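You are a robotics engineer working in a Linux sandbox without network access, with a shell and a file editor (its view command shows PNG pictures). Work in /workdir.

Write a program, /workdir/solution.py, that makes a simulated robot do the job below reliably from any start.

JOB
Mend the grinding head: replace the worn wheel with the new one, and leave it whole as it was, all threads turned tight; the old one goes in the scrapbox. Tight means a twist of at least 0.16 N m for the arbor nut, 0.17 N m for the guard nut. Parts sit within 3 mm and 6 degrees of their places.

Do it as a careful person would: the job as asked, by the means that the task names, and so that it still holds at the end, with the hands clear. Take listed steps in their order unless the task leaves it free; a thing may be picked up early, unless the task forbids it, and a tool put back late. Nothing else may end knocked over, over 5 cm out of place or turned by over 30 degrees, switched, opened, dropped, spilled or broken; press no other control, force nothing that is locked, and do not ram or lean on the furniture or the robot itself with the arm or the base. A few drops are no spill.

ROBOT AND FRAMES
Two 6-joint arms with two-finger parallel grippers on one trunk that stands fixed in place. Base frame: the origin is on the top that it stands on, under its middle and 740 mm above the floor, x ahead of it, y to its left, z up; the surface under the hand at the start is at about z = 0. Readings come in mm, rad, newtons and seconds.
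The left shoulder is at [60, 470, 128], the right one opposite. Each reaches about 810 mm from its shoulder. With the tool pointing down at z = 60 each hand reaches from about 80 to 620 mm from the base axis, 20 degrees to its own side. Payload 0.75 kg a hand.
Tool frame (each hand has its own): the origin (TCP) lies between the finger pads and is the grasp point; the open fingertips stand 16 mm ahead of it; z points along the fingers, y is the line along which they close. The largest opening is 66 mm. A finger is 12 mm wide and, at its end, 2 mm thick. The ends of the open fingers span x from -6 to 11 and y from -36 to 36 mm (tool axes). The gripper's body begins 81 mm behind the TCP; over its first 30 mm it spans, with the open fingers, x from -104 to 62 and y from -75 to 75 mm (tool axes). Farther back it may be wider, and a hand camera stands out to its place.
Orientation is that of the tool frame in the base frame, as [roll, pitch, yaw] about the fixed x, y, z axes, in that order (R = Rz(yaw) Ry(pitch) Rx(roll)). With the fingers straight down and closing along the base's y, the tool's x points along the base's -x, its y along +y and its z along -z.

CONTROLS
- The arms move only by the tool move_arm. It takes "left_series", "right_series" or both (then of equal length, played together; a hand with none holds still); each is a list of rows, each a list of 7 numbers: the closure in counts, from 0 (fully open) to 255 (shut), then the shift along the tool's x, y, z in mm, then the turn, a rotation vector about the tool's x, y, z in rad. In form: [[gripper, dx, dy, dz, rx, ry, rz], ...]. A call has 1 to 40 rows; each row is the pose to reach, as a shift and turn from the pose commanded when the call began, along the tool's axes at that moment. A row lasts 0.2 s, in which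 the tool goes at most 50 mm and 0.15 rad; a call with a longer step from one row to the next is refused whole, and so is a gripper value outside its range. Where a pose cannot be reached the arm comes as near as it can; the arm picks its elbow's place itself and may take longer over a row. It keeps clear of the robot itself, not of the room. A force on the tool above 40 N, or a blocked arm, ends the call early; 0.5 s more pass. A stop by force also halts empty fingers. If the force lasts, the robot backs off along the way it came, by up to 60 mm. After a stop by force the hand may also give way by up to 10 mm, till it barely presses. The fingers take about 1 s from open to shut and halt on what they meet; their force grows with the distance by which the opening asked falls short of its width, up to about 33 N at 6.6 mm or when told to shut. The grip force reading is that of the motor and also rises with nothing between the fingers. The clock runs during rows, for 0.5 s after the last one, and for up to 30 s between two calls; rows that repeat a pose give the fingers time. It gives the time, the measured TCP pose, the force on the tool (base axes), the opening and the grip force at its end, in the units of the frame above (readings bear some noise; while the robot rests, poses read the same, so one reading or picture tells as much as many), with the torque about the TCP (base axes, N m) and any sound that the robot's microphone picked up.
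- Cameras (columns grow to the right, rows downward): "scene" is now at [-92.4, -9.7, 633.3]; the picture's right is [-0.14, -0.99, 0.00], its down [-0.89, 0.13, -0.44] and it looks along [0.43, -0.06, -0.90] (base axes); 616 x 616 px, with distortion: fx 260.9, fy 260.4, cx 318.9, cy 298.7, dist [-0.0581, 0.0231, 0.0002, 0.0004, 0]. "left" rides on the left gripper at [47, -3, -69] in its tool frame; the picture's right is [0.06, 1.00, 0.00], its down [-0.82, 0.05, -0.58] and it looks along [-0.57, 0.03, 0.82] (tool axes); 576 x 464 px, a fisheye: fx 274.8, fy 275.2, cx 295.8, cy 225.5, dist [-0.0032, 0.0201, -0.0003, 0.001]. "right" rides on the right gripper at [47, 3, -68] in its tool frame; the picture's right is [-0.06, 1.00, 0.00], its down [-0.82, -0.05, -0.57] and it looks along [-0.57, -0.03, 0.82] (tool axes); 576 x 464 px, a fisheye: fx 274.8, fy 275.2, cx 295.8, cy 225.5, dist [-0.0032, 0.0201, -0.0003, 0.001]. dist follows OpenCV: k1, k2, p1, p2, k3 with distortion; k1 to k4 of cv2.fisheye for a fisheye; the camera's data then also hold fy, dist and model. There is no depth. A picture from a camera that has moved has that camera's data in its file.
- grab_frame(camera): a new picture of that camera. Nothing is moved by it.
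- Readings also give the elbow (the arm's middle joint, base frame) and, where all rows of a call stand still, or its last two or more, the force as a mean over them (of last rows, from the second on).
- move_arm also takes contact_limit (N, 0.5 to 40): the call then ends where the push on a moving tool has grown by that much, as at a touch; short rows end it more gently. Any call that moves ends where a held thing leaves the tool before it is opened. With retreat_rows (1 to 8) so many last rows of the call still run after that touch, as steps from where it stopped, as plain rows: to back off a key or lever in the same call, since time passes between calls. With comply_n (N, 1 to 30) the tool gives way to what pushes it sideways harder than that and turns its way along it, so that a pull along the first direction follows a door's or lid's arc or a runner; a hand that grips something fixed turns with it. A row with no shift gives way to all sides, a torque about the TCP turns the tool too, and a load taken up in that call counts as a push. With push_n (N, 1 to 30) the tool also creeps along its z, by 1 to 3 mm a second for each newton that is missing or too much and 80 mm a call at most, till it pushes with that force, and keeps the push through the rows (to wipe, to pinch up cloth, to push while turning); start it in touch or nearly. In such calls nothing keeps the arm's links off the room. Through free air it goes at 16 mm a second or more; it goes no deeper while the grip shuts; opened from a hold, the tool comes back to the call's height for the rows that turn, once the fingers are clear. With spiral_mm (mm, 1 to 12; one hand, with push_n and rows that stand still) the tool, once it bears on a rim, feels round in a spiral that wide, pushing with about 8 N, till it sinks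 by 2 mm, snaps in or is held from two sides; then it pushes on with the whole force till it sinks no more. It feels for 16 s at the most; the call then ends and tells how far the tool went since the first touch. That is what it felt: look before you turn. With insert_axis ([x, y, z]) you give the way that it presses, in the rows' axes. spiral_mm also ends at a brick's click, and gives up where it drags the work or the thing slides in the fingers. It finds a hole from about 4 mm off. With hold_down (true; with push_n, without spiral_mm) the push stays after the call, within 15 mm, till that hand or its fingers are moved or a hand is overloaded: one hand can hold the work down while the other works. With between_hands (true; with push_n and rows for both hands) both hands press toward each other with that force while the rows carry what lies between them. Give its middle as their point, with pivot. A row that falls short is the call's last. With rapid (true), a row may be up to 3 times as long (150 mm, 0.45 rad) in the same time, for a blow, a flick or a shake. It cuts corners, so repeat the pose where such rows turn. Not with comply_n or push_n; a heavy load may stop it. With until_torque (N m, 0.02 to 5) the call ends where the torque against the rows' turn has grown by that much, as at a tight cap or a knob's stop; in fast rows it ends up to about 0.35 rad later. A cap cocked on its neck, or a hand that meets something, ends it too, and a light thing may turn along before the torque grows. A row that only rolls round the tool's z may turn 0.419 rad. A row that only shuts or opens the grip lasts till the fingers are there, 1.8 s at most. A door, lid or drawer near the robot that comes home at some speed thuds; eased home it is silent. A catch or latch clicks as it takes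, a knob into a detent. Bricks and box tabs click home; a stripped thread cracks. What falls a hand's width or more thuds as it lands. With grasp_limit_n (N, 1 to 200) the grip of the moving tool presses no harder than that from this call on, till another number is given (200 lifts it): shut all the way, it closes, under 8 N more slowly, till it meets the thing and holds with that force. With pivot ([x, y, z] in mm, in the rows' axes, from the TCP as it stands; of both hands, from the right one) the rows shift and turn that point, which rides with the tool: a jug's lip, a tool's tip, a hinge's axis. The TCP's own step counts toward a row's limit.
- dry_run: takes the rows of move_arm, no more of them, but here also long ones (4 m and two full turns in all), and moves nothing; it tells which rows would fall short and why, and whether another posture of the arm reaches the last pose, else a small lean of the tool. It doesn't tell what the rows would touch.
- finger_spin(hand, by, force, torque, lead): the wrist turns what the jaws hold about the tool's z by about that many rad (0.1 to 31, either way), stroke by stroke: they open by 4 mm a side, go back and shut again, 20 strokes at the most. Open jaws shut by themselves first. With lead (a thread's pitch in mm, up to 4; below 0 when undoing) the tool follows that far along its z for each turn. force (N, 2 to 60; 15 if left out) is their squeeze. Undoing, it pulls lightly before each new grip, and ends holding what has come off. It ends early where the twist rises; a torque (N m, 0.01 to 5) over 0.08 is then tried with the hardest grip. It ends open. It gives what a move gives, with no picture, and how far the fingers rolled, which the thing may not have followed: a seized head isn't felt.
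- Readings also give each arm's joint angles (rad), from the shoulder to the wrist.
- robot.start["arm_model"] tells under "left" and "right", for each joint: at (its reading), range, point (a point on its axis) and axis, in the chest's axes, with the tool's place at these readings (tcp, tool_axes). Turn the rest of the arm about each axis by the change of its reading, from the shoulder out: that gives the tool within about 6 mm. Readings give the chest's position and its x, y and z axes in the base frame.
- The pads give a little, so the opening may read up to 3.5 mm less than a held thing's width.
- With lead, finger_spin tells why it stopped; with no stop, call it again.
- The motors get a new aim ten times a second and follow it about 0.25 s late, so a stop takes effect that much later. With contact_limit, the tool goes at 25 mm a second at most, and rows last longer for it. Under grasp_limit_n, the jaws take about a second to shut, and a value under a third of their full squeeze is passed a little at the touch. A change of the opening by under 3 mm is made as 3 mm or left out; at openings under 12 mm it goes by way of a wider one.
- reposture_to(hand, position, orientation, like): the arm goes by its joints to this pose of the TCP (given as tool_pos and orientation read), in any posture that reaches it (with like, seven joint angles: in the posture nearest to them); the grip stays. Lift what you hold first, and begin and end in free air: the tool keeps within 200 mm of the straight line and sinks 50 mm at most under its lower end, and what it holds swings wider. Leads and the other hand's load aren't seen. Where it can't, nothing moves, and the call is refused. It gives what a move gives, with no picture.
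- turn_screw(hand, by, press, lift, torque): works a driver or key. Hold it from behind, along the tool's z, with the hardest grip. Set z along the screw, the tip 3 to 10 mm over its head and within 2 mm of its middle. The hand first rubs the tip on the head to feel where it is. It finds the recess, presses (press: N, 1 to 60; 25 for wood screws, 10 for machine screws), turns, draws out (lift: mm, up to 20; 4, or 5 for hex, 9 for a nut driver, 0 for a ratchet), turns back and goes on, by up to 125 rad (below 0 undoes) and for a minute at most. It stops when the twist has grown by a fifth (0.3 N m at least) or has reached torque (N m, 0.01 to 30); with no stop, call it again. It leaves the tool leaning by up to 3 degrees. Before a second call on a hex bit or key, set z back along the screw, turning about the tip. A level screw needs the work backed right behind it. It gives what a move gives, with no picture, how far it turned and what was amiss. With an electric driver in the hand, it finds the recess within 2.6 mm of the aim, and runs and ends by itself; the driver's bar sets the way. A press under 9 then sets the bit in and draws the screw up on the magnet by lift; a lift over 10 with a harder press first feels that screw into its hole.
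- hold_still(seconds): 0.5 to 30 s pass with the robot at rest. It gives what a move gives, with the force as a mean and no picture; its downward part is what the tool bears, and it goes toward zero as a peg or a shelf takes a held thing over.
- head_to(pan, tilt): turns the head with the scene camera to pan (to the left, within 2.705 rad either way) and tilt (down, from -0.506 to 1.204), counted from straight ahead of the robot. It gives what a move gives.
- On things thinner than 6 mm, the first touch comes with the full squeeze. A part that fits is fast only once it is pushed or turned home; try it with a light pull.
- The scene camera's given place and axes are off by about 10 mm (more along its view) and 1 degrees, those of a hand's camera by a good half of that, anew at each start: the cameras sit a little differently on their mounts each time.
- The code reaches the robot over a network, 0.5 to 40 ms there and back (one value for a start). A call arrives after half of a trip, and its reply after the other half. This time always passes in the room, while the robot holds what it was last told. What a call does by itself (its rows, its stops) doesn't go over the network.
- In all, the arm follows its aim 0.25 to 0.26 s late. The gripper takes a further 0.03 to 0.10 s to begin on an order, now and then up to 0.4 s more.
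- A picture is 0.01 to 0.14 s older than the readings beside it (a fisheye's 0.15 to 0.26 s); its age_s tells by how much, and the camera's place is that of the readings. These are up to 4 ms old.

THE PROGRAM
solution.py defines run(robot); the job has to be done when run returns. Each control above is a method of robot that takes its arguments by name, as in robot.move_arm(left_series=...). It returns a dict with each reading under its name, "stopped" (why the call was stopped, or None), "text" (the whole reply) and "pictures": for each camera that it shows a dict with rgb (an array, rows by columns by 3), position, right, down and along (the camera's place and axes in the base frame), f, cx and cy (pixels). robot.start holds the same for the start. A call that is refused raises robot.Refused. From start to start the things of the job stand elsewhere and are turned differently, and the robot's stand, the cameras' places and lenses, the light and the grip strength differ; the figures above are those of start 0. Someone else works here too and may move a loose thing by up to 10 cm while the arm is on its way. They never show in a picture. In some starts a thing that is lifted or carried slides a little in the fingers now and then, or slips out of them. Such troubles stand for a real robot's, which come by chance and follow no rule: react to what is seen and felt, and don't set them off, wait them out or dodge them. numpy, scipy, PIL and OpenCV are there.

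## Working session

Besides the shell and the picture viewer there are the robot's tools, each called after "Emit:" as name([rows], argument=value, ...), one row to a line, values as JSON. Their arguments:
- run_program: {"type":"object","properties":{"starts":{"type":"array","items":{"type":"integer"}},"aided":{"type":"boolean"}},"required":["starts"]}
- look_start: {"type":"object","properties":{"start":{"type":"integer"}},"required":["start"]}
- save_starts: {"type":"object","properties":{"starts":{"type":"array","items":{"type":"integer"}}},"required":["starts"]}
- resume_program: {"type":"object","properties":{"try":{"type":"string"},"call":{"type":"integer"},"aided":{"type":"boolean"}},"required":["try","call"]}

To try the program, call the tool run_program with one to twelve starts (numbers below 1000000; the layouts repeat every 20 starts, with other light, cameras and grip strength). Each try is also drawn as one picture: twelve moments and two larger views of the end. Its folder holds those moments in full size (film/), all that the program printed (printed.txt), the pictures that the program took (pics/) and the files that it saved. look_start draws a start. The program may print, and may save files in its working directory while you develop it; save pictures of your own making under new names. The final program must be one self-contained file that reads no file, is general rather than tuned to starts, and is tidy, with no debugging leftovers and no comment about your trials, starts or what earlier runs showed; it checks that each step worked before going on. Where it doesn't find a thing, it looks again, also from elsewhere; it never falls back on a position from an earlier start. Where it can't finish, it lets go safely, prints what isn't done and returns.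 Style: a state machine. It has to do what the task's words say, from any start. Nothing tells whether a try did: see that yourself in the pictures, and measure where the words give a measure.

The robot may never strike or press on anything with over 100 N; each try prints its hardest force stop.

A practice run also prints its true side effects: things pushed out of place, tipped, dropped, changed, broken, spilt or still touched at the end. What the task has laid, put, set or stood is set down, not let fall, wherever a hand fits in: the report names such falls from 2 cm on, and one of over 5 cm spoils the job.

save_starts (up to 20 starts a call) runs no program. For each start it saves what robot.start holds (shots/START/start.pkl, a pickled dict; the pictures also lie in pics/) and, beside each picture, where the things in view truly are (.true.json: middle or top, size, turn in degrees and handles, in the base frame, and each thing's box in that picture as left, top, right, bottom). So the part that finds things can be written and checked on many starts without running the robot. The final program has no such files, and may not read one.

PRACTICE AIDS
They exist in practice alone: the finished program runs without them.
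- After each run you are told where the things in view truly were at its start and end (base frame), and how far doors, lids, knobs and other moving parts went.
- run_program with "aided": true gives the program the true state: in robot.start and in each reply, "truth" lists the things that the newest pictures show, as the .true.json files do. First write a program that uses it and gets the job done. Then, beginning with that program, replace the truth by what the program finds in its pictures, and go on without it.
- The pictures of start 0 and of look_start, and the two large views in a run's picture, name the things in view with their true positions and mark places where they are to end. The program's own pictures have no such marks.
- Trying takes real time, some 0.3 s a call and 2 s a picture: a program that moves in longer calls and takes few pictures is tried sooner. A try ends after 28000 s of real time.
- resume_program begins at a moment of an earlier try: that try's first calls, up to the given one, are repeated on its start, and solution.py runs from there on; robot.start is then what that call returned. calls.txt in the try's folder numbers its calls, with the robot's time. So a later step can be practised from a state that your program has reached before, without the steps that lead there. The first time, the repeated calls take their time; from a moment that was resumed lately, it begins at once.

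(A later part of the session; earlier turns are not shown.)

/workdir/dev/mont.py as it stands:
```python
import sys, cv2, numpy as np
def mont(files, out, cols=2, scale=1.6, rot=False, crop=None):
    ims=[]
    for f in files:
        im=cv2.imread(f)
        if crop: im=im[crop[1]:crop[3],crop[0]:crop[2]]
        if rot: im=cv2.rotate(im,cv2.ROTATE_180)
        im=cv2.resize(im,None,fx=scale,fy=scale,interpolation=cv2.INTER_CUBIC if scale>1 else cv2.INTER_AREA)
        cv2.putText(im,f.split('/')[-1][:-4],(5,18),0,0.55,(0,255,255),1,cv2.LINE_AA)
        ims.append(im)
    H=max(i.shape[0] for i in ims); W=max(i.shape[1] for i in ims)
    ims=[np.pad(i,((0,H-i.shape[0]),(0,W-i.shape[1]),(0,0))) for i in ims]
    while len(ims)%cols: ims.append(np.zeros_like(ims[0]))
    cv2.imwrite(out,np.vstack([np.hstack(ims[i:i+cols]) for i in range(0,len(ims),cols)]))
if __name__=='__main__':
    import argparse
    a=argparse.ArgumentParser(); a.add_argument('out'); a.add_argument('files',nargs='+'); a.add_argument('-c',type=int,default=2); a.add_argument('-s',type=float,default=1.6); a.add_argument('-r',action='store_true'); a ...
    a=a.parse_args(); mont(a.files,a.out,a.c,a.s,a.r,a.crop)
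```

Emit:
run_program(starts=[0,11,15], aided=true)

```text
start 0: the program ran to its end; ended at 233 s after 231 calls; force stops 0; side effects: none; picture: runs/003_start0/film.png
truly, at the start (base frame, mm): wheel guard middle [255.0, 65.0, 90.0], turned -90.0 degrees; new wheel middle [133.0, -8.0, 10.0], turned 102.0 degrees; guard nut middle [255.0, 139.0, 118.0], turned -90.0 degrees; guard nut middle [255.0, -9.0, 118.0], turned -90.0 degrees; worn wheel middle [255.0, 65.0, 55.0], turned -90.0 degrees; scrapbox top [221.0, -203.0, 4.0], turned -104.0 degrees; guard rest middle [341.0, 315.0, 42.0], turned -90.0 degrees; guard board middle [305.0, 315.0, 9.0], turned -90.0 degrees; scrapbox middle [221.0, -203.0, 18.0], turned -104.0 degrees; wheel change leaflet middle [560.0, 46.0, 133.0], turned -91.0 degrees
truly, at the end (base frame, mm): wheel guard middle [255.0, 65.0, 90.0], turned -90.0 degrees; new wheel middle [160.0, -57.0, 10.0], turned 106.0 degrees; outer flange middle [255.0, 65.0, 70.0], turned -90.0 degrees; guard nut middle [255.0, 139.0, 118.0], turned -90.0 degrees; guard nut middle [255.0, -9.0, 118.0], turned -90.0 degrees; worn wheel middle [255.0, 65.0, 55.0], turned -90.0 degrees; scrapbox top [221.0, -203.0, 4.0], turned -104.0 degrees; scrapbox middle [221.0, -203.0, 18.0], turned -104.0 degrees; guard rest middle [341.0, 315.0, 42.0], turned -90.0 degrees; guard board middle [305.0, 315.0, 9.0], turned -90.0 degrees; wheel change leaflet middle [560.0, 46.0, 133.0], turned -91.0 degrees
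] F [1.0, 1.5, -1.2] T [-0.02, 0.0, 0.03] open 65.9 0.0 stop None
 right t 204.9 p [142.9  51.8 141. ] p-cmd [ -2.1 -13.2  -9. ] rot err deg [-0.5   0.16  2.61] F [-0.8, -6.5, -1.8] T [0.08, -0.01, 0.01] open 65.9 0.1 stop None
 right t 206.0 p [142.6  52.3  96.5] p-cmd [ -2.4 -12.7  -3.5] rot err deg [-0.09  0.11  2.61] F [0.2, 1.5, 1.4] T [-0.17, 0.0, 0.08] open 65.9 0.0 stop None
 right t 207.3 p [142.2  -9.4  48. ] p-cmd [ -2.8 -14.4 -22. ] rot err deg [-2.11  0.53  2.51] F [1.2, 5.6, 0.0] T [-0.12, 0.04, 0.0] open 65.9 0.0 stop None
 right t 208.9 p [144.1  -7.2 154.8] p-cmd [ -0.9 -12.2 -25.2] rot err deg [-2.34  0.52  2.51] F [-0.3, -0.5, -3.3] T [0.09, -0.06, -0.02] open 65.9 0.0 stop None
 right t 212.4 p [ 257.9 -101.6  161.3] p-cmd [  2.9  -6.6 -18.7] rot err deg [-1.8   1.09  2.02] F [1.5, 3.4, 1.4] T [-0.07, -0.01, 0.01] open 65.9 0.1 stop None
 right t 213.6 p [ 257.5 -102.7  116.5] p-cmd [ 2.5 -7.7 -3.5] rot err deg [-0.18  0.2   2.55] F [-0.2, 0.9, 2.4] T [-0.11, 0.04, 0.03] open 65.9 0.0 stop None
 right t 217.1 p [ 258.2 -102.1  176.8] p-cmd [  3.2  -7.1 -23.2] rot err deg [-2.13  1.33  2.69] F [0.0, 0.3, -2.9] T [0.08, -0.05, -0.01] open 65.9 0.0 stop None
 right t 218.6 p [ 245.1 -240.   218. ] p-cmd [ 10.1  -5.  -12. ] rot err deg [-0.74  0.79  2.5 ] F [1.2, 2.3, 1.8] T [0.09, -0.05, -0.03] open 65.9 0.0 stop None
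 right t 220.3 p [ 244.5 -241.3  217.8] p-cmd [  9.5  -6.3 -12.2] rot err deg [-0.8   0.79  2.5 ] F [2.5, 1.6, 0.4] T [0.05, -0.07, 0.02] open 65.9 0.1 stop None
 right t 222.3 p [ 244.2 -241.9  217.9] p-cmd [  9.2  -6.9 -12.1] rot err deg [-0.92  1.01  2.51] F [2.0, 1.3, -0.5] T [0.06, -0.06, 0.01] open 49.9 0.1 stop None
 right t 224.2 p [ 243.8 -242.4  218.4] p-cmd [  8.8  -7.4 -11.6] rot err deg [-0.8   0.9   2.39] F [1.1, 1.6, 1.1] T [-0.05, 0.11, -0.01] open 38.1 0.1 stop None
 right t 226.1 p [ 243.8 -242.5  218.6] p-cmd [  8.8  -7.5 -11.4] rot err deg [-0.8   0.9   2.39] F [0.6, 0.2, -1.2] T [0.11, -0.07, -0.03] open 25.0 0.0 stop None
 right t 228.1 p [ 243.8 -242.7  218.7] p-cmd [  8.8  -7.7 -11.3] rot err deg [-0.8   0.9   2.39] F [1.0, 0.3, -0.8] T [0.09, -0.05, 0.0] open 12.0 0.1 stop None
 right t 230.0 p [ 243.8 -242.8  218.9] p-cmd [  8.8  -7.8 -11.1] rot err deg [-0.8   0.9   2.39] F [-0.3, 0.6, -0.4] T [0.06, -0.05, -0.01] open 0.0 26.3 stop None
 right t 232.5 p [ 243.8 -243.   219.2] p-cmd [  8.8  -8.  -10.8] rot err deg [-0.74  0.9   2.39] F [-1.0, 1.0, -0.8] T [0.08, -0.03, 0.02] open 65.6 0.0 stop None

start 11: the program ran to its end; ended at 231 s after 231 calls; force stops 0; side effects: none; picture: runs/003_start11/film.png
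truly, at the start (base frame, mm): wheel guard middle [255.0, 15.0, 90.0], turned -90.0 degrees; new wheel middle [257.0, -162.0, 10.0], turned -136.0 degrees; guard nut middle [255.0, 89.0, 118.0], turned -90.0 degrees; guard nut middle [255.0, -59.0, 118.0], turned -90.0 degrees; worn wheel middle [255.0, 15.0, 55.0], turned -90.0 degrees; scrapbox top [258.0, -303.0, 4.0], turned -74.0 degrees; wheel change leaflet middle [504.0, -93.0, 133.0], turned -105.0 degrees; guard rest middle [341.0, 265.0, 42.0], turned -90.0 degrees; scrapbox middle [258.0, -303.0, 18.0], turned -74.0 degrees; guard board middle [305.0, 265.0, 9.0], turned -90.0 degrees
truly, at the end (base frame, mm): wheel guard middle [255.0, 15.0, 90.0], turned -90.0 degrees; new wheel middle [257.0, -162.0, 10.0], turned -136.0 degrees; outer flange middle [255.0, 15.0, 70.0], turned -90.0 degrees; guard nut middle [255.0, 89.0, 118.0], turned -90.0 degrees; guard nut middle [255.0, -59.0, 118.0], turned -90.0 degrees; worn wheel middle [255.0, 15.0, 55.0], turned -90.0 degrees; scrapbox top [258.0, -303.0, 4.0], turned -74.0 degrees; scrapbox middle [258.0, -303.0, 18.0], turned -74.0 degrees; guard rest middle [341.0, 265.0, 42.0], turned -90.0 degrees; guard board middle [305.0, 265.0, 9.0], turned -90.0 degrees; wheel change leaflet middle [504.0, -93.0, 133.0], turned -105.0 degrees
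 rot err deg [-2.21  0.8   0.04] F [-0.1, -0.3, -1.3] T [-0.03, 0.02, 0.03] open 66.1 0.1 stop None
 right t 203.6 p [146.1  11.7 143.5] p-cmd [ 1.1 -3.3 -6.5] rot err deg [-0.72  0.17  0.04] F [-0.5, -5.4, -2.1] T [0.09, -0.04, 0.02] open 66.1 0.0 stop None
 right t 204.7 p [146.7  14.4  99.1] p-cmd [ 1.7 -0.6 -0.9] rot err deg [-0.32  0.11 -0.09] F [1.0, 0.6, 2.2] T [-0.09, 0.05, 0.0] open 66.1 0.1 stop None
 right t 206.1 p [143.6 -47.4  52.5] p-cmd [ -1.4  -2.4 -17.5] rot err deg [-2.44  0.46  0.03] F [1.5, 5.5, -0.9] T [-0.08, 0.02, -0.03] open 66.1 0.1 stop None
 right t 207.6 p [143.  -47.8 158.9] p-cmd [ -2.   -2.8 -21.1] rot err deg [-2.9   0.69  0.11] F [-0.4, -0.6, -1.9] T [0.06, -0.03, -0.01] open 66.1 0.0 stop None
 right t 211.1 p [ 255.3 -142.6  167.2] p-cmd [  0.3   2.4 -12.8] rot err deg [-1.66  1.01 -0.1 ] F [1.9, 4.5, 0.4] T [0.05, -0.04, 0.01] open 66.1 0.1 stop None
 right t 212.3 p [ 253.1 -146.8  120. ] p-cmd [-1.9 -1.8  0. ] rot err deg [-0.17  0.09 -0.02] F [0.7, 0.7, 1.8] T [-0.08, 0.07, -0.01] open 66.1 0.1 stop None
 right t 215.8 p [ 254.7 -145.5  180.9] p-cmd [ -0.3  -0.5 -19.1] rot err deg [-2.44  1.43  0.35] F [0.6, 0.0, -2.8] T [0.12, -0.05, -0.01] open 66.1 0.0 stop None
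 right t 217.3 p [ 238.4 -280.4  225. ] p-cmd [ 3.4  4.6 -5. ] rot err deg [-0.78  0.74  0.1 ] F [2.2, 3.4, 1.3] T [0.12, -0.08, -0.02] open 66.1 0.1 stop None
 right t 219.0 p [ 238.  -281.8  224.7] p-cmd [ 3.   3.2 -5.3] rot err deg [-0.89  0.8   0.1 ] F [2.7, 3.6, 1.0] T [0.1, -0.08, 0.01] open 66.1 0.1 stop None
 right t 220.9 p [ 237.9 -282.5  224.4] p-cmd [ 2.9  2.5 -5.6] rot err deg [-0.89  0.92  0.1 ] F [1.4, 2.8, 1.8] T [0.03, -0.04, -0.01] open 50.2 0.0 stop None
 right t 222.9 p [ 237.7 -282.8  224.3] p-cmd [ 2.7  2.2 -5.7] rot err deg [-1.01  0.92  0.1 ] F [1.5, 1.6, -0.1] T [0.05, -0.06, 0.0] open 38.0 0.1 stop None
 right t 224.8 p [ 237.6 -283.   224.3] p-cmd [ 2.6  2.  -5.7] rot err deg [-1.01  0.92  0.04] F [1.0, 1.5, 0.1] T [0.03, -0.1, -0.01] open 25.1 0.1 stop None
 right t 226.7 p [ 237.4 -283.4  224. ] p-cmd [ 2.4  1.6 -6. ] rot err deg [-1.01  0.97  0.03] F [1.6, 1.6, -0.9] T [0.05, -0.06, 0.03] open 12.2 0.0 stop None
 right t 228.7 p [ 237.2 -283.5  224.1] p-cmd [ 2.2  1.5 -5.9] rot err deg [-1.01  0.97  0.03] F [1.3, 0.8, 0.6] T [0.05, -0.06, -0.02] open 0.0 25.8 stop None
 right t 231.2 p [ 237.1 -283.7  224.1] p-cmd [ 2.1  1.3 -5.9] rot err deg [-1.01  0.97  0.03] F [1.6, 1.0, -0.4] T [0.07, -0.06, 0.01] open 65.7 0.0 stop None

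start 15: the program ran to its end; ended at 239 s after 231 calls; force stops 0; side effects: none; picture: runs/003_start15/film.png
truly, at the start (base frame, mm): wheel guard middle [205.0, 15.0, 90.0], turned -90.0 degrees; new wheel middle [290.0, -139.0, 10.0], turned -13.0 degrees; guard nut middle [205.0, 89.0, 118.0], turned -90.0 degrees; guard nut middle [205.0, -59.0, 118.0], turned -90.0 degrees; worn wheel middle [205.0, 15.0, 55.0], turned -90.0 degrees; scrapbox top [216.0, -280.0, 4.0], turned -69.0 degrees; guard rest middle [291.0, 265.0, 42.0], turned -90.0 degrees; scrapbox middle [216.0, -280.0, 18.0], turned -69.0 degrees; wheel change leaflet middle [536.0, -67.0, 133.0], turned -83.0 degrees; guard board middle [255.0, 265.0, 9.0], turned -90.0 degrees
truly, at the end (base frame, mm): wheel guard middle [205.0, 15.0, 90.0], turned -90.0 degrees; new wheel middle [290.0, -139.0, 10.0], turned -13.0 degrees; outer flange middle [205.0, 15.0, 70.0], turned -90.0 degrees; guard nut middle [205.0, 89.0, 118.0], turned -90.0 degrees; guard nut middle [205.0, -59.0, 118.0], turned -90.0 degrees; worn wheel middle [205.0, 15.0, 55.0], turned -90.0 degrees; scrapbox top [216.0, -280.0, 4.0], turned -69.0 degrees; scrapbox middle [216.0, -280.0, 18.0], turned -69.0 degrees; guard rest middle [291.0, 265.0, 42.0], turned -90.0 degrees; guard board middle [255.0, 265.0, 9.0], turned -90.0 degrees; wheel change leaflet middle [536.0, -67.0, 133.0], turned -83.0 degrees
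8. ] rot err deg [-1.12  0.28  0.21] F [-0.7, -4.2, -2.5] T [0.01, -0.01, 0.02] open 66.0 0.0 stop None
 right t 210.3 p [ 95.9  12.3 146.2] p-cmd [ 0.9 -2.7 -3.8] rot err deg [-0.84  0.17  0.04] F [-0.2, -5.3, -1.6] T [0.07, 0.0, 0.0] open 66.0 0.2 stop None
 right t 211.4 p [ 94.4  15.9 101.7] p-cmd [-0.6  0.9  1.7] rot err deg [-0.09  0.11 -0.02] F [0.8, 1.3, 2.0] T [-0.06, 0.01, 0.01] open 66.0 0.1 stop None
 right t 212.8 p [ 95.3 -47.9  55. ] p-cmd [  0.3  -2.9 -15. ] rot err deg [-2.1   0.29 -0.03] F [0.0, 5.6, -0.8] T [-0.1, 0.05, -0.02] open 66.0 0.1 stop None
 right t 214.4 p [ 94.9 -47.9 159. ] p-cmd [ -0.1  -2.9 -21. ] rot err deg [-2.67  0.29  0.04] F [1.0, 0.1, -1.8] T [0.08, 0.03, 0.01] open 66.0 0.0 stop None
 right t 218.0 p [ 204.3 -143.8  169.9] p-cmd [ -0.7   1.2 -10.1] rot err deg [-1.78  0.72  0.02] F [1.6, 4.3, 2.1] T [-0.05, -0.01, -0.02] open 66.0 0.1 stop None
 right t 219.2 p [ 204.8 -145.5  121.7] p-cmd [-0.2 -0.5  1.7] rot err deg [-0.17  0.03 -0.08] F [0.1, 0.8, 2.9] T [-0.06, 0.05, 0.02] open 66.0 0.1 stop None
 right t 222.8 p [ 204.4 -144.4  185.1] p-cmd [ -0.6   0.6 -14.9] rot err deg [-2.1   0.97  0.22] F [-0.8, -1.2, -2.6] T [0.11, -0.05, 0.02] open 66.0 0.0 stop None
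 right t 224.4 p [ 186.2 -280.2  226.3] p-cmd [ 1.2  4.8 -3.7] rot err deg [-0.89  0.63  0.1 ] F [1.5, 2.6, 1.5] T [0.11, -0.03, -0.02] open 66.0 0.1 stop None
 right t 226.2 p [ 186.  -281.4  226.4] p-cmd [ 1.   3.6 -3.6] rot err deg [-0.89  0.69  0.1 ] F [1.5, 2.9, 1.9] T [0.09, -0.05, -0.01] open 66.0 0.0 stop None
 right t 228.2 p [ 185.7 -281.9  226.5] p-cmd [ 0.7  3.1 -3.5] rot err deg [-0.89  0.63  0.1 ] F [0.8, 2.4, 0.6] T [0.08, 0.02, -0.03] open 50.0 0.0 stop None
 right t 230.1 p [ 185.6 -282.2  226.2] p-cmd [ 0.6  2.8 -3.8] rot err deg [-0.89  0.63  0.1 ] F [1.2, 2.8, 0.6] T [-0.03, 0.04, -0.02] open 38.0 0.0 stop None
 right t 232.5 p [ 185.6 -282.6  226.1] p-cmd [ 0.6  2.4 -3.9] rot err deg [-0.89  0.63  0.1 ] F [1.4, 1.8, 0.8] T [0.01, -0.01, 0.01] open 25.0 0.0 stop None
 right t 234.5 p [ 185.5 -282.9  226.1] p-cmd [ 0.5  2.1 -3.9] rot err deg [-1.01  0.63  0.1 ] F [1.1, 2.4, 0.2] T [0.07, -0.05, 0.01] open 12.0 0.0 stop None
 right t 236.4 p [ 185.4 -283.   226.1] p-cmd [ 0.4  2.  -3.9] rot err deg [-1.01  0.63  0.1 ] F [-0.2, 0.9, 0.1] T [0.02, -0.04, 0.02] open 0.0 25.8 stop None
 right t 239.0 p [ 185.3 -283.3  225.8] p-cmd [ 0.3  1.7 -4.2] rot err deg [-1.01  0.63  0.1 ] F [0.7, 1.1, 0.3] T [0.02, -0.03, -0.01] open 66.0 0.1 stop None
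```

```bash
cd /workdir; cat > dev/kin.py <<'EOF'
import pickle, numpy as np
from scipy.spatial.transform import Rotation as Rot
np.set_printoptions(precision=2, suppress=True, linewidth=220)
J=[0,1,3,4,5,6]
def fk(m,q,jac=False):
    p=np.zeros(3);R=np.eye(3);ax=[];pt=[]
    for k,j in enumerate(J):
        a=np.array(m['axis'][j]);a=a/np.linalg.norm(a);c=np.array(m['point'][j])
        ax.append(R@a);pt.append(R@c+p)
        Q=Rot.from_rotvec(a*(q[k]-m['at'][j])).as_matrix()
        p=p+R@(c-Q@c);R=R@Q
    P=R@np.array(m['tcp'])+p; RR=Rot.from_matrix(R@np.array(m['tool_axes']).T).as_matrix()
    if jac:
        return P+[0,0,128],RR,np.array([np.r_[np.cross(a,P-c),a] for a,c in zip(ax,pt)]).T
    return P+[0,0,128],RR
def ik(m,p,R,q):
    q=np.array(q,float)
    for i in range(20):
        P,RR,Jm=fk(m,q,True)
        e=np.r_[p-P,Rot.from_matrix(R@RR.T).as_rotvec()]
        q+=np.linalg.solve(Jm,e)
        if np.abs(e).max()<1e-6:break
    return q
if __name__=='__main__':
    import sys
    s=int(sys.argv[1]); hand=sys.argv[2]
    st=pickle.load(open(f'shots/{s}/start.pkl','rb'))
    log=pickle.load(open(f'runs/003_start{s}/log.pkl','rb'))
    qp=None
    for h,tag,(c,C),d in log:
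        if h!=hand: continue
        m=st['arm_model'][h]; q0=np.array(d[h+'_joint angles'])[J]
        p=np.array(d[h+'_tool_pos']);R=Rot.from_euler('xyz',d[h+'_orientation']).as_matrix()
        q=ik(m,p,R,q0);qc=ik(m,c,C,q0)
        if qp is None:qp=q0
        print(tag[:5].ljust(5),'p-c',np.round(p-c,1),'qc-q',np.round(1000*(qc-q0)).astype(int),'dq',np.round(1000*(q0-qp)).astype(int),d[h+'_contact_force'])
        qp=q0
EOF
python3 dev/kin.py 11 left
```

```text
sync  p-c [  1.9  -1.7 -16. ] qc-q [  2 -40   4  -1  -4   4] dq [0 0 0 0 0 0] [2.3, -4.7, 0.6]
step0 p-c [ -0.3  -1.5 -16.5] qc-q [ -3 -34  -6  -1   1   0] dq [ 0 -2  5  0 -3  0] [1.4, -3.5, 0.8]
step0 p-c [ -1.3  -0.8 -16.6] qc-q [ -4 -31 -11  -1   2  -2] dq [-3  0  0  0  0 -2] [0.6, -0.7, -0.9]
step0 p-c [ -1.3   0.1 -16.4] qc-q [ -2 -28 -15  -1   3  -2] dq [-6  0  0  0  0 -5] [0.2, 1.0, -1.2]
step0 p-c [ -2.2   0.  -15.5] qc-q [ -5 -24 -17  -1   5  -2] dq [-1  0 -3  0  0 -4] [0.0, 1.4, -2.3]
step0 p-c [ -1.7   0.6 -14.3] qc-q [ -2 -21 -18  -1   6  -1] dq [-7  0 -4  0  0 -5] [-0.8, 1.0, -1.2]
step0 p-c [ -1.5   0.3 -12. ] qc-q [ -2 -16 -16  -1   7  -1] dq [-4 -2 -7  0  1 -4] [-2.5, 2.4, -2.3]
step0 p-c [ -1.    1.2 -11.4] qc-q [ -1 -12 -19  -1   9   0] dq [-5  0 -2  0  0 -5] [-1.6, 2.5, -2.8]
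step0 p-c [ -1.9   1.7 -11.3] qc-q [ -1  -9 -23  -1  10  -1] dq [-4  0 -1  0  0 -3] [-1.4, 3.3, -0.9]
step0 p-c [  0.5   1.1 -10.3] qc-q [  3 -12 -14  -1   9   3] dq [ 0  0 -4  0  0  0] [-1.1, 1.2, -1.8]
step0 p-c [  2.2   0.8 -10.3] qc-q [  5 -16  -9  -1   7   7] dq [2 0 0 0 0 0] [1.6, -0.9, 0.1]
step0 p-c [  1.4  -0.6 -10.2] qc-q [  2 -19  -4  -1   5   4] dq [7 0 0 0 0 7] [1.2, -2.2, 0.5]
step0 p-c [  1.8  -0.9 -10.7] qc-q [  2 -22  -3  -1   4   5] dq [4 0 4 0 0 3] [1.1, -2.8, 0.9]
step0 p-c [  1.3  -1.2 -12. ] qc-q [  1 -26  -1  -1   2   4] dq [5 0 3 0 0 5] [1.2, -2.9, 0.3]
step0 p-c [  1.6  -1.3 -13. ] qc-q [  2 -29  -1  -1   1   5] dq [3 0 4 0 0 4] [1.2, -2.7, 0.8]
step0 p-c [  1.8  -0.9 -14.7] qc-q [  2 -32  -3  -1   0   6] dq [4 0 7 0 0 3] [2.3, -3.6, 1.3]
step0 p-c [  1.2  -0.8 -16.4] qc-q [  2 -36  -3  -1  -1   3] dq [ 5  0  5  0 -1  7] [2.5, -3.9, 2.2]
step1 p-c [  0.4  -1.8 -16.7] qc-q [ -1 -39  -1  -1   1   1] dq [ 0 -3  7  0 -4  0] [1.9, -4.8, 1.1]
step1 p-c [ -0.4  -2.2 -15.8] qc-q [ -3 -36   1  -1  -2  -1] dq [ 0 -9  7  0  0  0] [2.1, -4.4, 1.3]
step1 p-c [  0.2  -2.1 -15.5] qc-q [ -2 -38   1  -1  -3  -1] dq [-3 -5  9  0 -2 -3] [2.7, -4.4, 1.1]
step1 p-c [  0.   -2.6 -15.6] qc-q [ -2 -39   2  -1  -4  -1] dq [-2 -5  7  0 -1 -2] [2.5, -4.7, 1.8]
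step1 p-c [ -0.1  -2.8 -15.5] qc-q [ -2 -39   4  -1  -5  -1] dq [-2 -6  7  0 -2 -2] [3.1, -4.7, 1.7]
step1 p-c [  0.   -2.6 -15. ] qc-q [ -3 -38   3  -1  -3   0] dq [-2 -7 10  0 -4 -3] [1.9, -4.2, 1.1]
step1 p-c [ -0.4  -1.9 -15.4] qc-q [ -4 -36  -1  -1  -1   0] dq [-1 -8 12  0 -5 -2] [1.4, -4.2, 1.7]
step1 p-c [ -0.1  -1.6 -15.4] qc-q [ -2 -36  -3  -1   0   0] dq [-4 -7 11  0 -3 -3] [1.9, -4.8, 1.2]
step1 p-c [  0.    0.6 -15.4] qc-q [  0 -29 -12  -1   2   3] dq [0 0 0 0 0 0] [0.2, 0.5, -2.2]
step1 p-c [  0.4   0.8 -12.9] qc-q [  2 -21 -13  -1   4   5] dq [ 0 -2 -7  0  1  0] [-0.5, 2.4, -2.4]
step1 p-c [ -0.1   1.4 -11.2] qc-q [  1 -15 -16  -1   6   4] dq [ 4  0 -6  0  0  3] [-1.0, 2.2, -2.7]
step1 p-c [ 0.   0.8 -7.2] qc-q [  2  -9 -10  -1   3   4] dq [  1   0 -15   0   6   2] [-1.8, 3.6, -2.1]
step1 p-c [ 0.1  2.  -5.7] qc-q [  2  -3 -14  -1   5   4] dq [ 2  0 -4  0  0  2] [-2.5, 3.4, -2.3]
step1 p-c [-0.7  2.1 -6.1] qc-q [  0  -3 -16  -1   7   4] dq [ 4  7 -7  0  1  3] [-1.6, 3.2, -1.8]
step1 p-c [-0.2  2.1 -5.4] qc-q [  1  -2 -15  -1   6   4] dq [  1   5 -10   0   4   2] [-2.0, 3.5, -2.1]
step1 p-c [-0.1  2.2 -5.8] qc-q [  2  -3 -17  -1   6   4] dq [ 2  7 -7  0  2  2] [-1.8, 4.9, -2.2]
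step2 p-c [-0.7  1.6 -5.8] qc-q [  0  -3 -15  -1   6   1] dq [  2   0 -12   0  10   3] [-1.4, 3.7, -1.0]
step2 p-c [-0.8  1.8 -7.2] qc-q [  0  -3 -19  -1   9   1] dq [ 0  0 -6  0  7  0] [-1.2, 3.7, -2.2]
step2 p-c [-0.8  1.1 -6.8] qc-q [  0  -5 -17  -1   8   1] dq [  0   2 -12   0  11   0] [-1.8, 3.8, -2.4]
step2 p-c [-1.   1.4 -7.3] qc-q [  0  -5 -18  -1   8   1] dq [ 0  0 -9  0 10  0] [-2.7, 3.5, -2.3]
step2 p-c [-0.7  1.4 -7.2] qc-q [  0  -4 -19  -1   8   1] dq [  0   0 -10   0  10   0] [-2.9, 3.5, -2.3]
step2 p-c [-0.9  1.4 -6.7] qc-q [  0  -4 -18  -1   7   1] dq [  0   0 -11   0  11   0] [-0.8, 3.5, -2.2]
step2 p-c [-0.9  1.1 -6.7] qc-q [  0  -4 -17  -1   9   1] dq [  0   0 -12   0   9   0] [-2.3, 3.6, -1.4]
step2 p-c [-0.7  0.8 -6.2] qc-q [  0  -3 -16  -1   7   1] dq [  0   0 -12   0  12   0] [-2.2, 3.2, -2.4]
step2 p-c [-0.5  0.4 -3.1] qc-q [ 0 -4 -5 -1 -1  1] dq [ 0  0  0  0 -2  0] [-1.3, 0.3, 1.0]
step2 p-c [-0.2 -0.1 -2.3] qc-q [ 0 -6  1 -1 -2  1] dq [  0   2   5   0 -10   0] [0.4, -0.2, 2.0]
step2 p-c [ 0.  -0.6 -1.4] qc-q [ 0 -6  4 -1 -5  1] dq [ 0  0  7  0 -7  0] [0.5, -0.4, 1.6]
step2 p-c [-0.1 -0.3 -1.9] qc-q [ 0 -7  3 -1 -4  1] dq [  0   0  12   0 -11   0] [-0.1, -1.9, 1.8]
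step2 p-c [-0.1  0.  -3.4] qc-q [ 0 -7 -1 -1  0  1] dq [  0   0  14   0 -14   0] [0.1, -0.5, 2.8]
step2 p-c [-0.2  0.  -3.9] qc-q [ 0 -7 -4 -1  0  1] dq [  0   0  13   0 -10   0] [0.1, -1.5, 1.3]
step2 p-c [-0.1 -0.1 -3.7] qc-q [ 0 -7 -2 -1 -1  1] dq [ 0  0  8  0 -9  0] [0.1, -0.7, 1.2]
step2 p-c [-0.3  0.2 -3.9] qc-q [ 0 -8 -1 -1 -2  1] dq [ 0  1  9  0 -9  0] [0.1, -0.8, 1.9]
rand  p-c [-1.2  0.2 -2.2] qc-q [-3 -4 -2  1 -2  6] dq [-21  32  11  45 -80 215] [-0.1, -0.7, 1.7]
hold  p-c [-0.8  0.4 -3.5] qc-q [-3 -6 -3  1  0  6] dq [ 0  2  1  0 -2  0] [0.1, -0.2, 0.7]
rand  p-c [ -0.8  -1.3 -17.3] qc-q [ -2 -36  -9  -1   3  -1] dq [  -5    0  -17  -47  138 -540] [1.2, 0.3, -1.3]
rand  p-c [-0.8  0.2 -6.7] qc-q [ -2 -11  -4  -1  -1   2] dq [  -7   92 -204   49   21  318] [-2.9, 3.4, -2.2]
rand  p-c [  1.8  -1.6 -15.7] qc-q [  3 -43  10  -1 -11   6] dq [  45 -110  289  -16 -167  103] [1.8, -3.9, 1.4]
rand  p-c [-2.7  3.6 -6. ] qc-q [ -2   7 -31  -1   8  -1] dq [ -16   45 -226  -35  232   -9] [-2.9, 4.1, -1.9]
rand  p-c [-1.4  0.1 -7.5] qc-q [ -3 -12  -4   0  -2  -2] dq [  -5    0  116   -7 -145 -209] [1.2, -1.3, 1.7]
hold  p-c [-1.4  0.3 -7.9] qc-q [ -3 -12  -6   0  -2  -2] dq [0 0 2 0 0 0] [-0.1, -1.0, 0.5]
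rand  p-c [  0.9  -4.5 -15.5] qc-q [ -5 -36  -3   4  10  -4] dq [ -17 -113   84   19    9  -11] [1.4, -3.3, 0.7]
rand  p-c [-1.2  1.9 -6.6] qc-q [  1  -3 -15  -3   4   3] dq [  42  106 -112  -47   24  222] [-2.1, 3.9, -1.8]
rand  p-c [  1.   -4.2 -13.8] qc-q [ -4 -42   9   4  -5  -7] dq [  -2 -122  149   79  -28 -337] [2.4, -3.5, 1.2]
rand  p-c [-1.8  3.5 -5.1] qc-q [  2   4 -22  -8   5   0] dq [  42  117 -154  -72   23   39] [-2.2, 4.5, -2.0]
rand  p-c [-1.6 -0.2 -4.4] qc-q [ -5 -10  -2   3  -3   0] dq [-11   4  42   6 -56 354] [0.7, -2.0, 2.8]
hold  p-c [-1.7  0.1 -5.1] qc-q [ -3 -10  -4   3  -3   0] dq [-2  0  2  0  0  0] [-0.3, -1.3, 1.8]
rand  p-c [ -1.3  -0.1 -14.7] qc-q [ -5 -28 -10   2   2   1] dq [ -41 -163  223   48  -72  106] [1.5, -4.3, 0.1]
rand  p-c [-4.2  1.8 -6.4] qc-q [ -5   2 -24  -4   9   0] dq [-27   9 -56  -5  54  16] [-1.0, 3.5, -0.7]
rand  p-c [-2.8  1.6 -7.1] qc-q [ -2   1 -25   0  12  -4] dq [ -26  148 -242  -16   96 -143] [-2.9, 4.0, -2.7]
rand  p-c [  0.8  -2.2 -15.2] qc-q [  3 -38   3  -7  -4   2] dq [ 68 -52 111 -47  -7  33] [2.9, -4.0, 1.8]
rand  p-c [ 0.3  1.2 -1.8] qc-q [-2 -3 -2  6 -3  5] dq [-115    0   49   67  -52   12] [1.4, -0.7, 1.5]
hold  p-c [ 0.3  1.4 -2.6] qc-q [ 0 -3 -4  3 -1  5] dq [-2  0  2  3 -2  0] [-0.2, -0.4, 1.4]
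rand  p-c [  1.9  -2.8 -13.1] qc-q [  1 -37   6  -1  -3  -2] dq [ 123  -70   14  -42   54 -303] [2.2, -4.3, 0.9]
rand  p-c [-0.1  1.3 -1.5] qc-q [ 1  2 -7  1  2  9] dq [-88  21  16   9 -92 321] [-0.8, -1.1, 1.8]
rand  p-c [  1.9  -1.4 -15.4] qc-q [  2 -36  -3   1   4  -2] dq [  86  -22   31   51   -5 -454] [2.1, -3.7, 0.6]
rand  p-c [-1.6  2.1 -7. ] qc-q [ -3   1 -24   5  11  -2] dq [ -75   82 -185    5   94  -45] [-2.1, 4.2, -2.1]
view  p-c [ 0.5  0.8 -8.1] qc-q [  2  -5 -15  -2  12   6] dq [ 103  179 -215  -46   45  359] [-2.8, 5.0, -2.4]
view  p-c [  1.3  -2.9 -16.5] qc-q [  0 -40   2  -2  -1   1] dq [ -49 -153  266    0  -83  -47] [0.7, -3.5, 1.3]
view  p-c [  0.3  -0.5 -12.3] qc-q [  2 -30   2  -2  -7   1] dq [  -2    0  103    0 -107    0] [1.5, -3.1, 1.1]
view  p-c [  0.1   0.  -15.5] qc-q [  2 -31  -9  -1   7   5] dq [  0   0  12  -1 -14 796] [1.2, -4.0, 0.4]
view  p-c [ -0.2   0.8 -14.9] qc-q [  0 -28  -8   2   3  -8] dq [    2    -2    -2    -4     5 -1587] [1.0, -0.7, -0.9]
view  p-c [ -0.2   1.3 -14.4] qc-q [  0 -28  -8   2  -1  -2] dq [   0    0    0    0    4 -776] [0.1, -0.6, -2.2]
view  p-c [  0.1   1.5 -17.2] qc-q [  1 -32 -13   1   2   5] dq [ 150   -2   -3    2   10 1714] [0.8, 1.1, -1.1]
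view  p-c [ 2.4  2.6 -5.7] qc-q [  5  -6 -10   1  -1   6] dq [ 133  108 -137    0    2  136] [-1.2, 5.4, -1.7]
view  p-c [ 0.9  1.2 -1.7] qc-q [ 2 -4  1  1 -5  1] dq [   3   32  105    0 -146    5] [0.5, 0.4, 3.1]
view  p-c [ -0.7   3.2 -14. ] qc-q [ -1 -36   0   1  -6  -2] dq [ -24 -115  337    0 -187  -24] [-0.4, -4.1, -1.0]
view  p-c [ -0.8   0.6 -20.4] qc-q [ -1 -38 -16  -1   9   0] dq [   0 -100 -222    2  326   -2] [0.2, -1.1, -2.1]
view  p-c [ -0.7  -1.1 -10.7] qc-q [ -3 -29  -2   0  -1  -8] dq [ -370  -174   196    -2   -35 -1934] [1.5, -3.7, 1.3]
view  p-c [-0.7  0.3 -0.9] qc-q [-1 -1 -2  0  0  2] dq [  -2   22  145    0 -197  -10] [0.8, -0.1, 2.2]
view  p-c [  0.3   0.2 -14.2] qc-q [  3 -31 -10  -1   1   9] dq [  -4  -29 -194    2  260 1563] [0.2, 0.9, -2.7]
```

```bash
cd /workdir; R=runs/003_start0; python3 dev/mont.py view/a.png $R/left_{00,02,03,04,05,06,07,08,09,11,12}.png $R/left_g255.png -c 4 -s 0.8 -r
```

```text
(no output)
```

View /workdir/view/a.png

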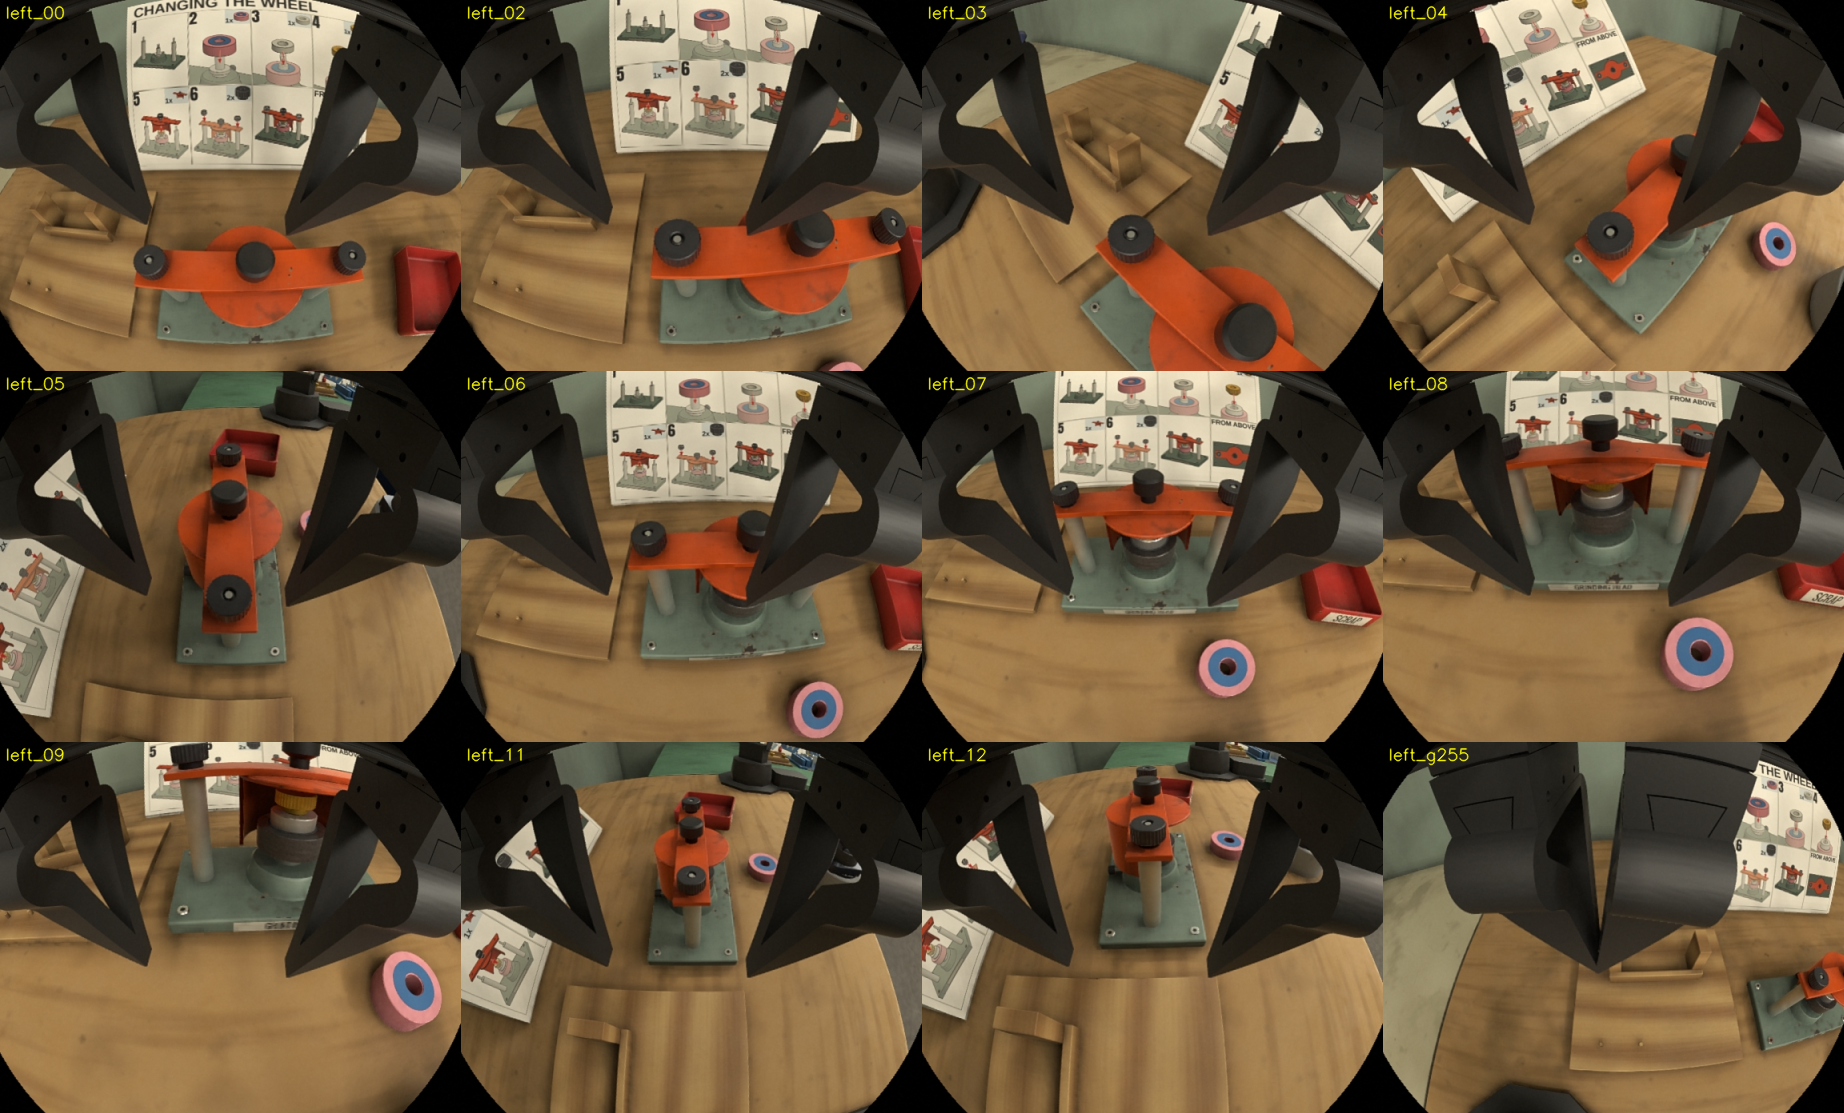

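```bash
cd /workdir; cat > dev/zoom.py <<'EOF'
import sys, cv2, numpy as np
def zoom(im, box, s, gamma=1.0, step=20):
    x0,y0,x1,y1=box
    c=im[y0:y1,x0:x1]
    c=(255*(c/255.)**gamma).astype(np.uint8)
    c=cv2.resize(c,None,fx=s,fy=s,interpolation=cv2.INTER_CUBIC)
    for x in range((x0//step+1)*step,x1,step):
        X=int((x-x0+0.5)*s); cv2.line(c,(X,0),(X,6),(0,255,255),1); cv2.putText(c,str(x),(X-12,18),0,0.35,(0,255,255),1)
        for y in range((y0//step+1)*step,y1,step):
            Y=int((y-y0+0.5)*s); cv2.circle(c,(X,Y),1,(0,255,255),-1)
    for y in range((y0//step+1)*step,y1,step):
        Y=int((y-y0+0.5)*s); cv2.putText(c,str(y),(2,Y+4),0,0.35,(0,255,255),1)
    return c
if __name__=='__main__':
    out=sys.argv[1]; s=float(sys.argv[2]); g=float(sys.argv[3]); ims=[]
    a=sys.argv[4:]
    for i in range(0,len(a),5):
        ims.append(zoom(cv2.imread(a[i]),list(map(int,a[i+1:i+5])),s,g))
    H=max(i.shape[0] for i in ims)
    cv2.imwrite(out,np.hstack([np.pad(i,((0,H-i.shape[0]),(0,4),(0,0))) for i in ims]))
EOF
python3 dev/zoom.py view/a.png 2.2 0.5 runs/003_start0/left_g000.png 0 140 576 464; python3 dev/zoom.py view/b.png 2.2 0.5 runs/003_start0/left_g160.png 0 140 576 464; python3 -c "
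import cv2,numpy as np
cv2.imwrite('/workdir/view/a.png',np.vstack([cv2.imread('/workdir/view/a.png'),cv2.imread('/workdir/view/b.png')]))"
```

```text
(no output)
```

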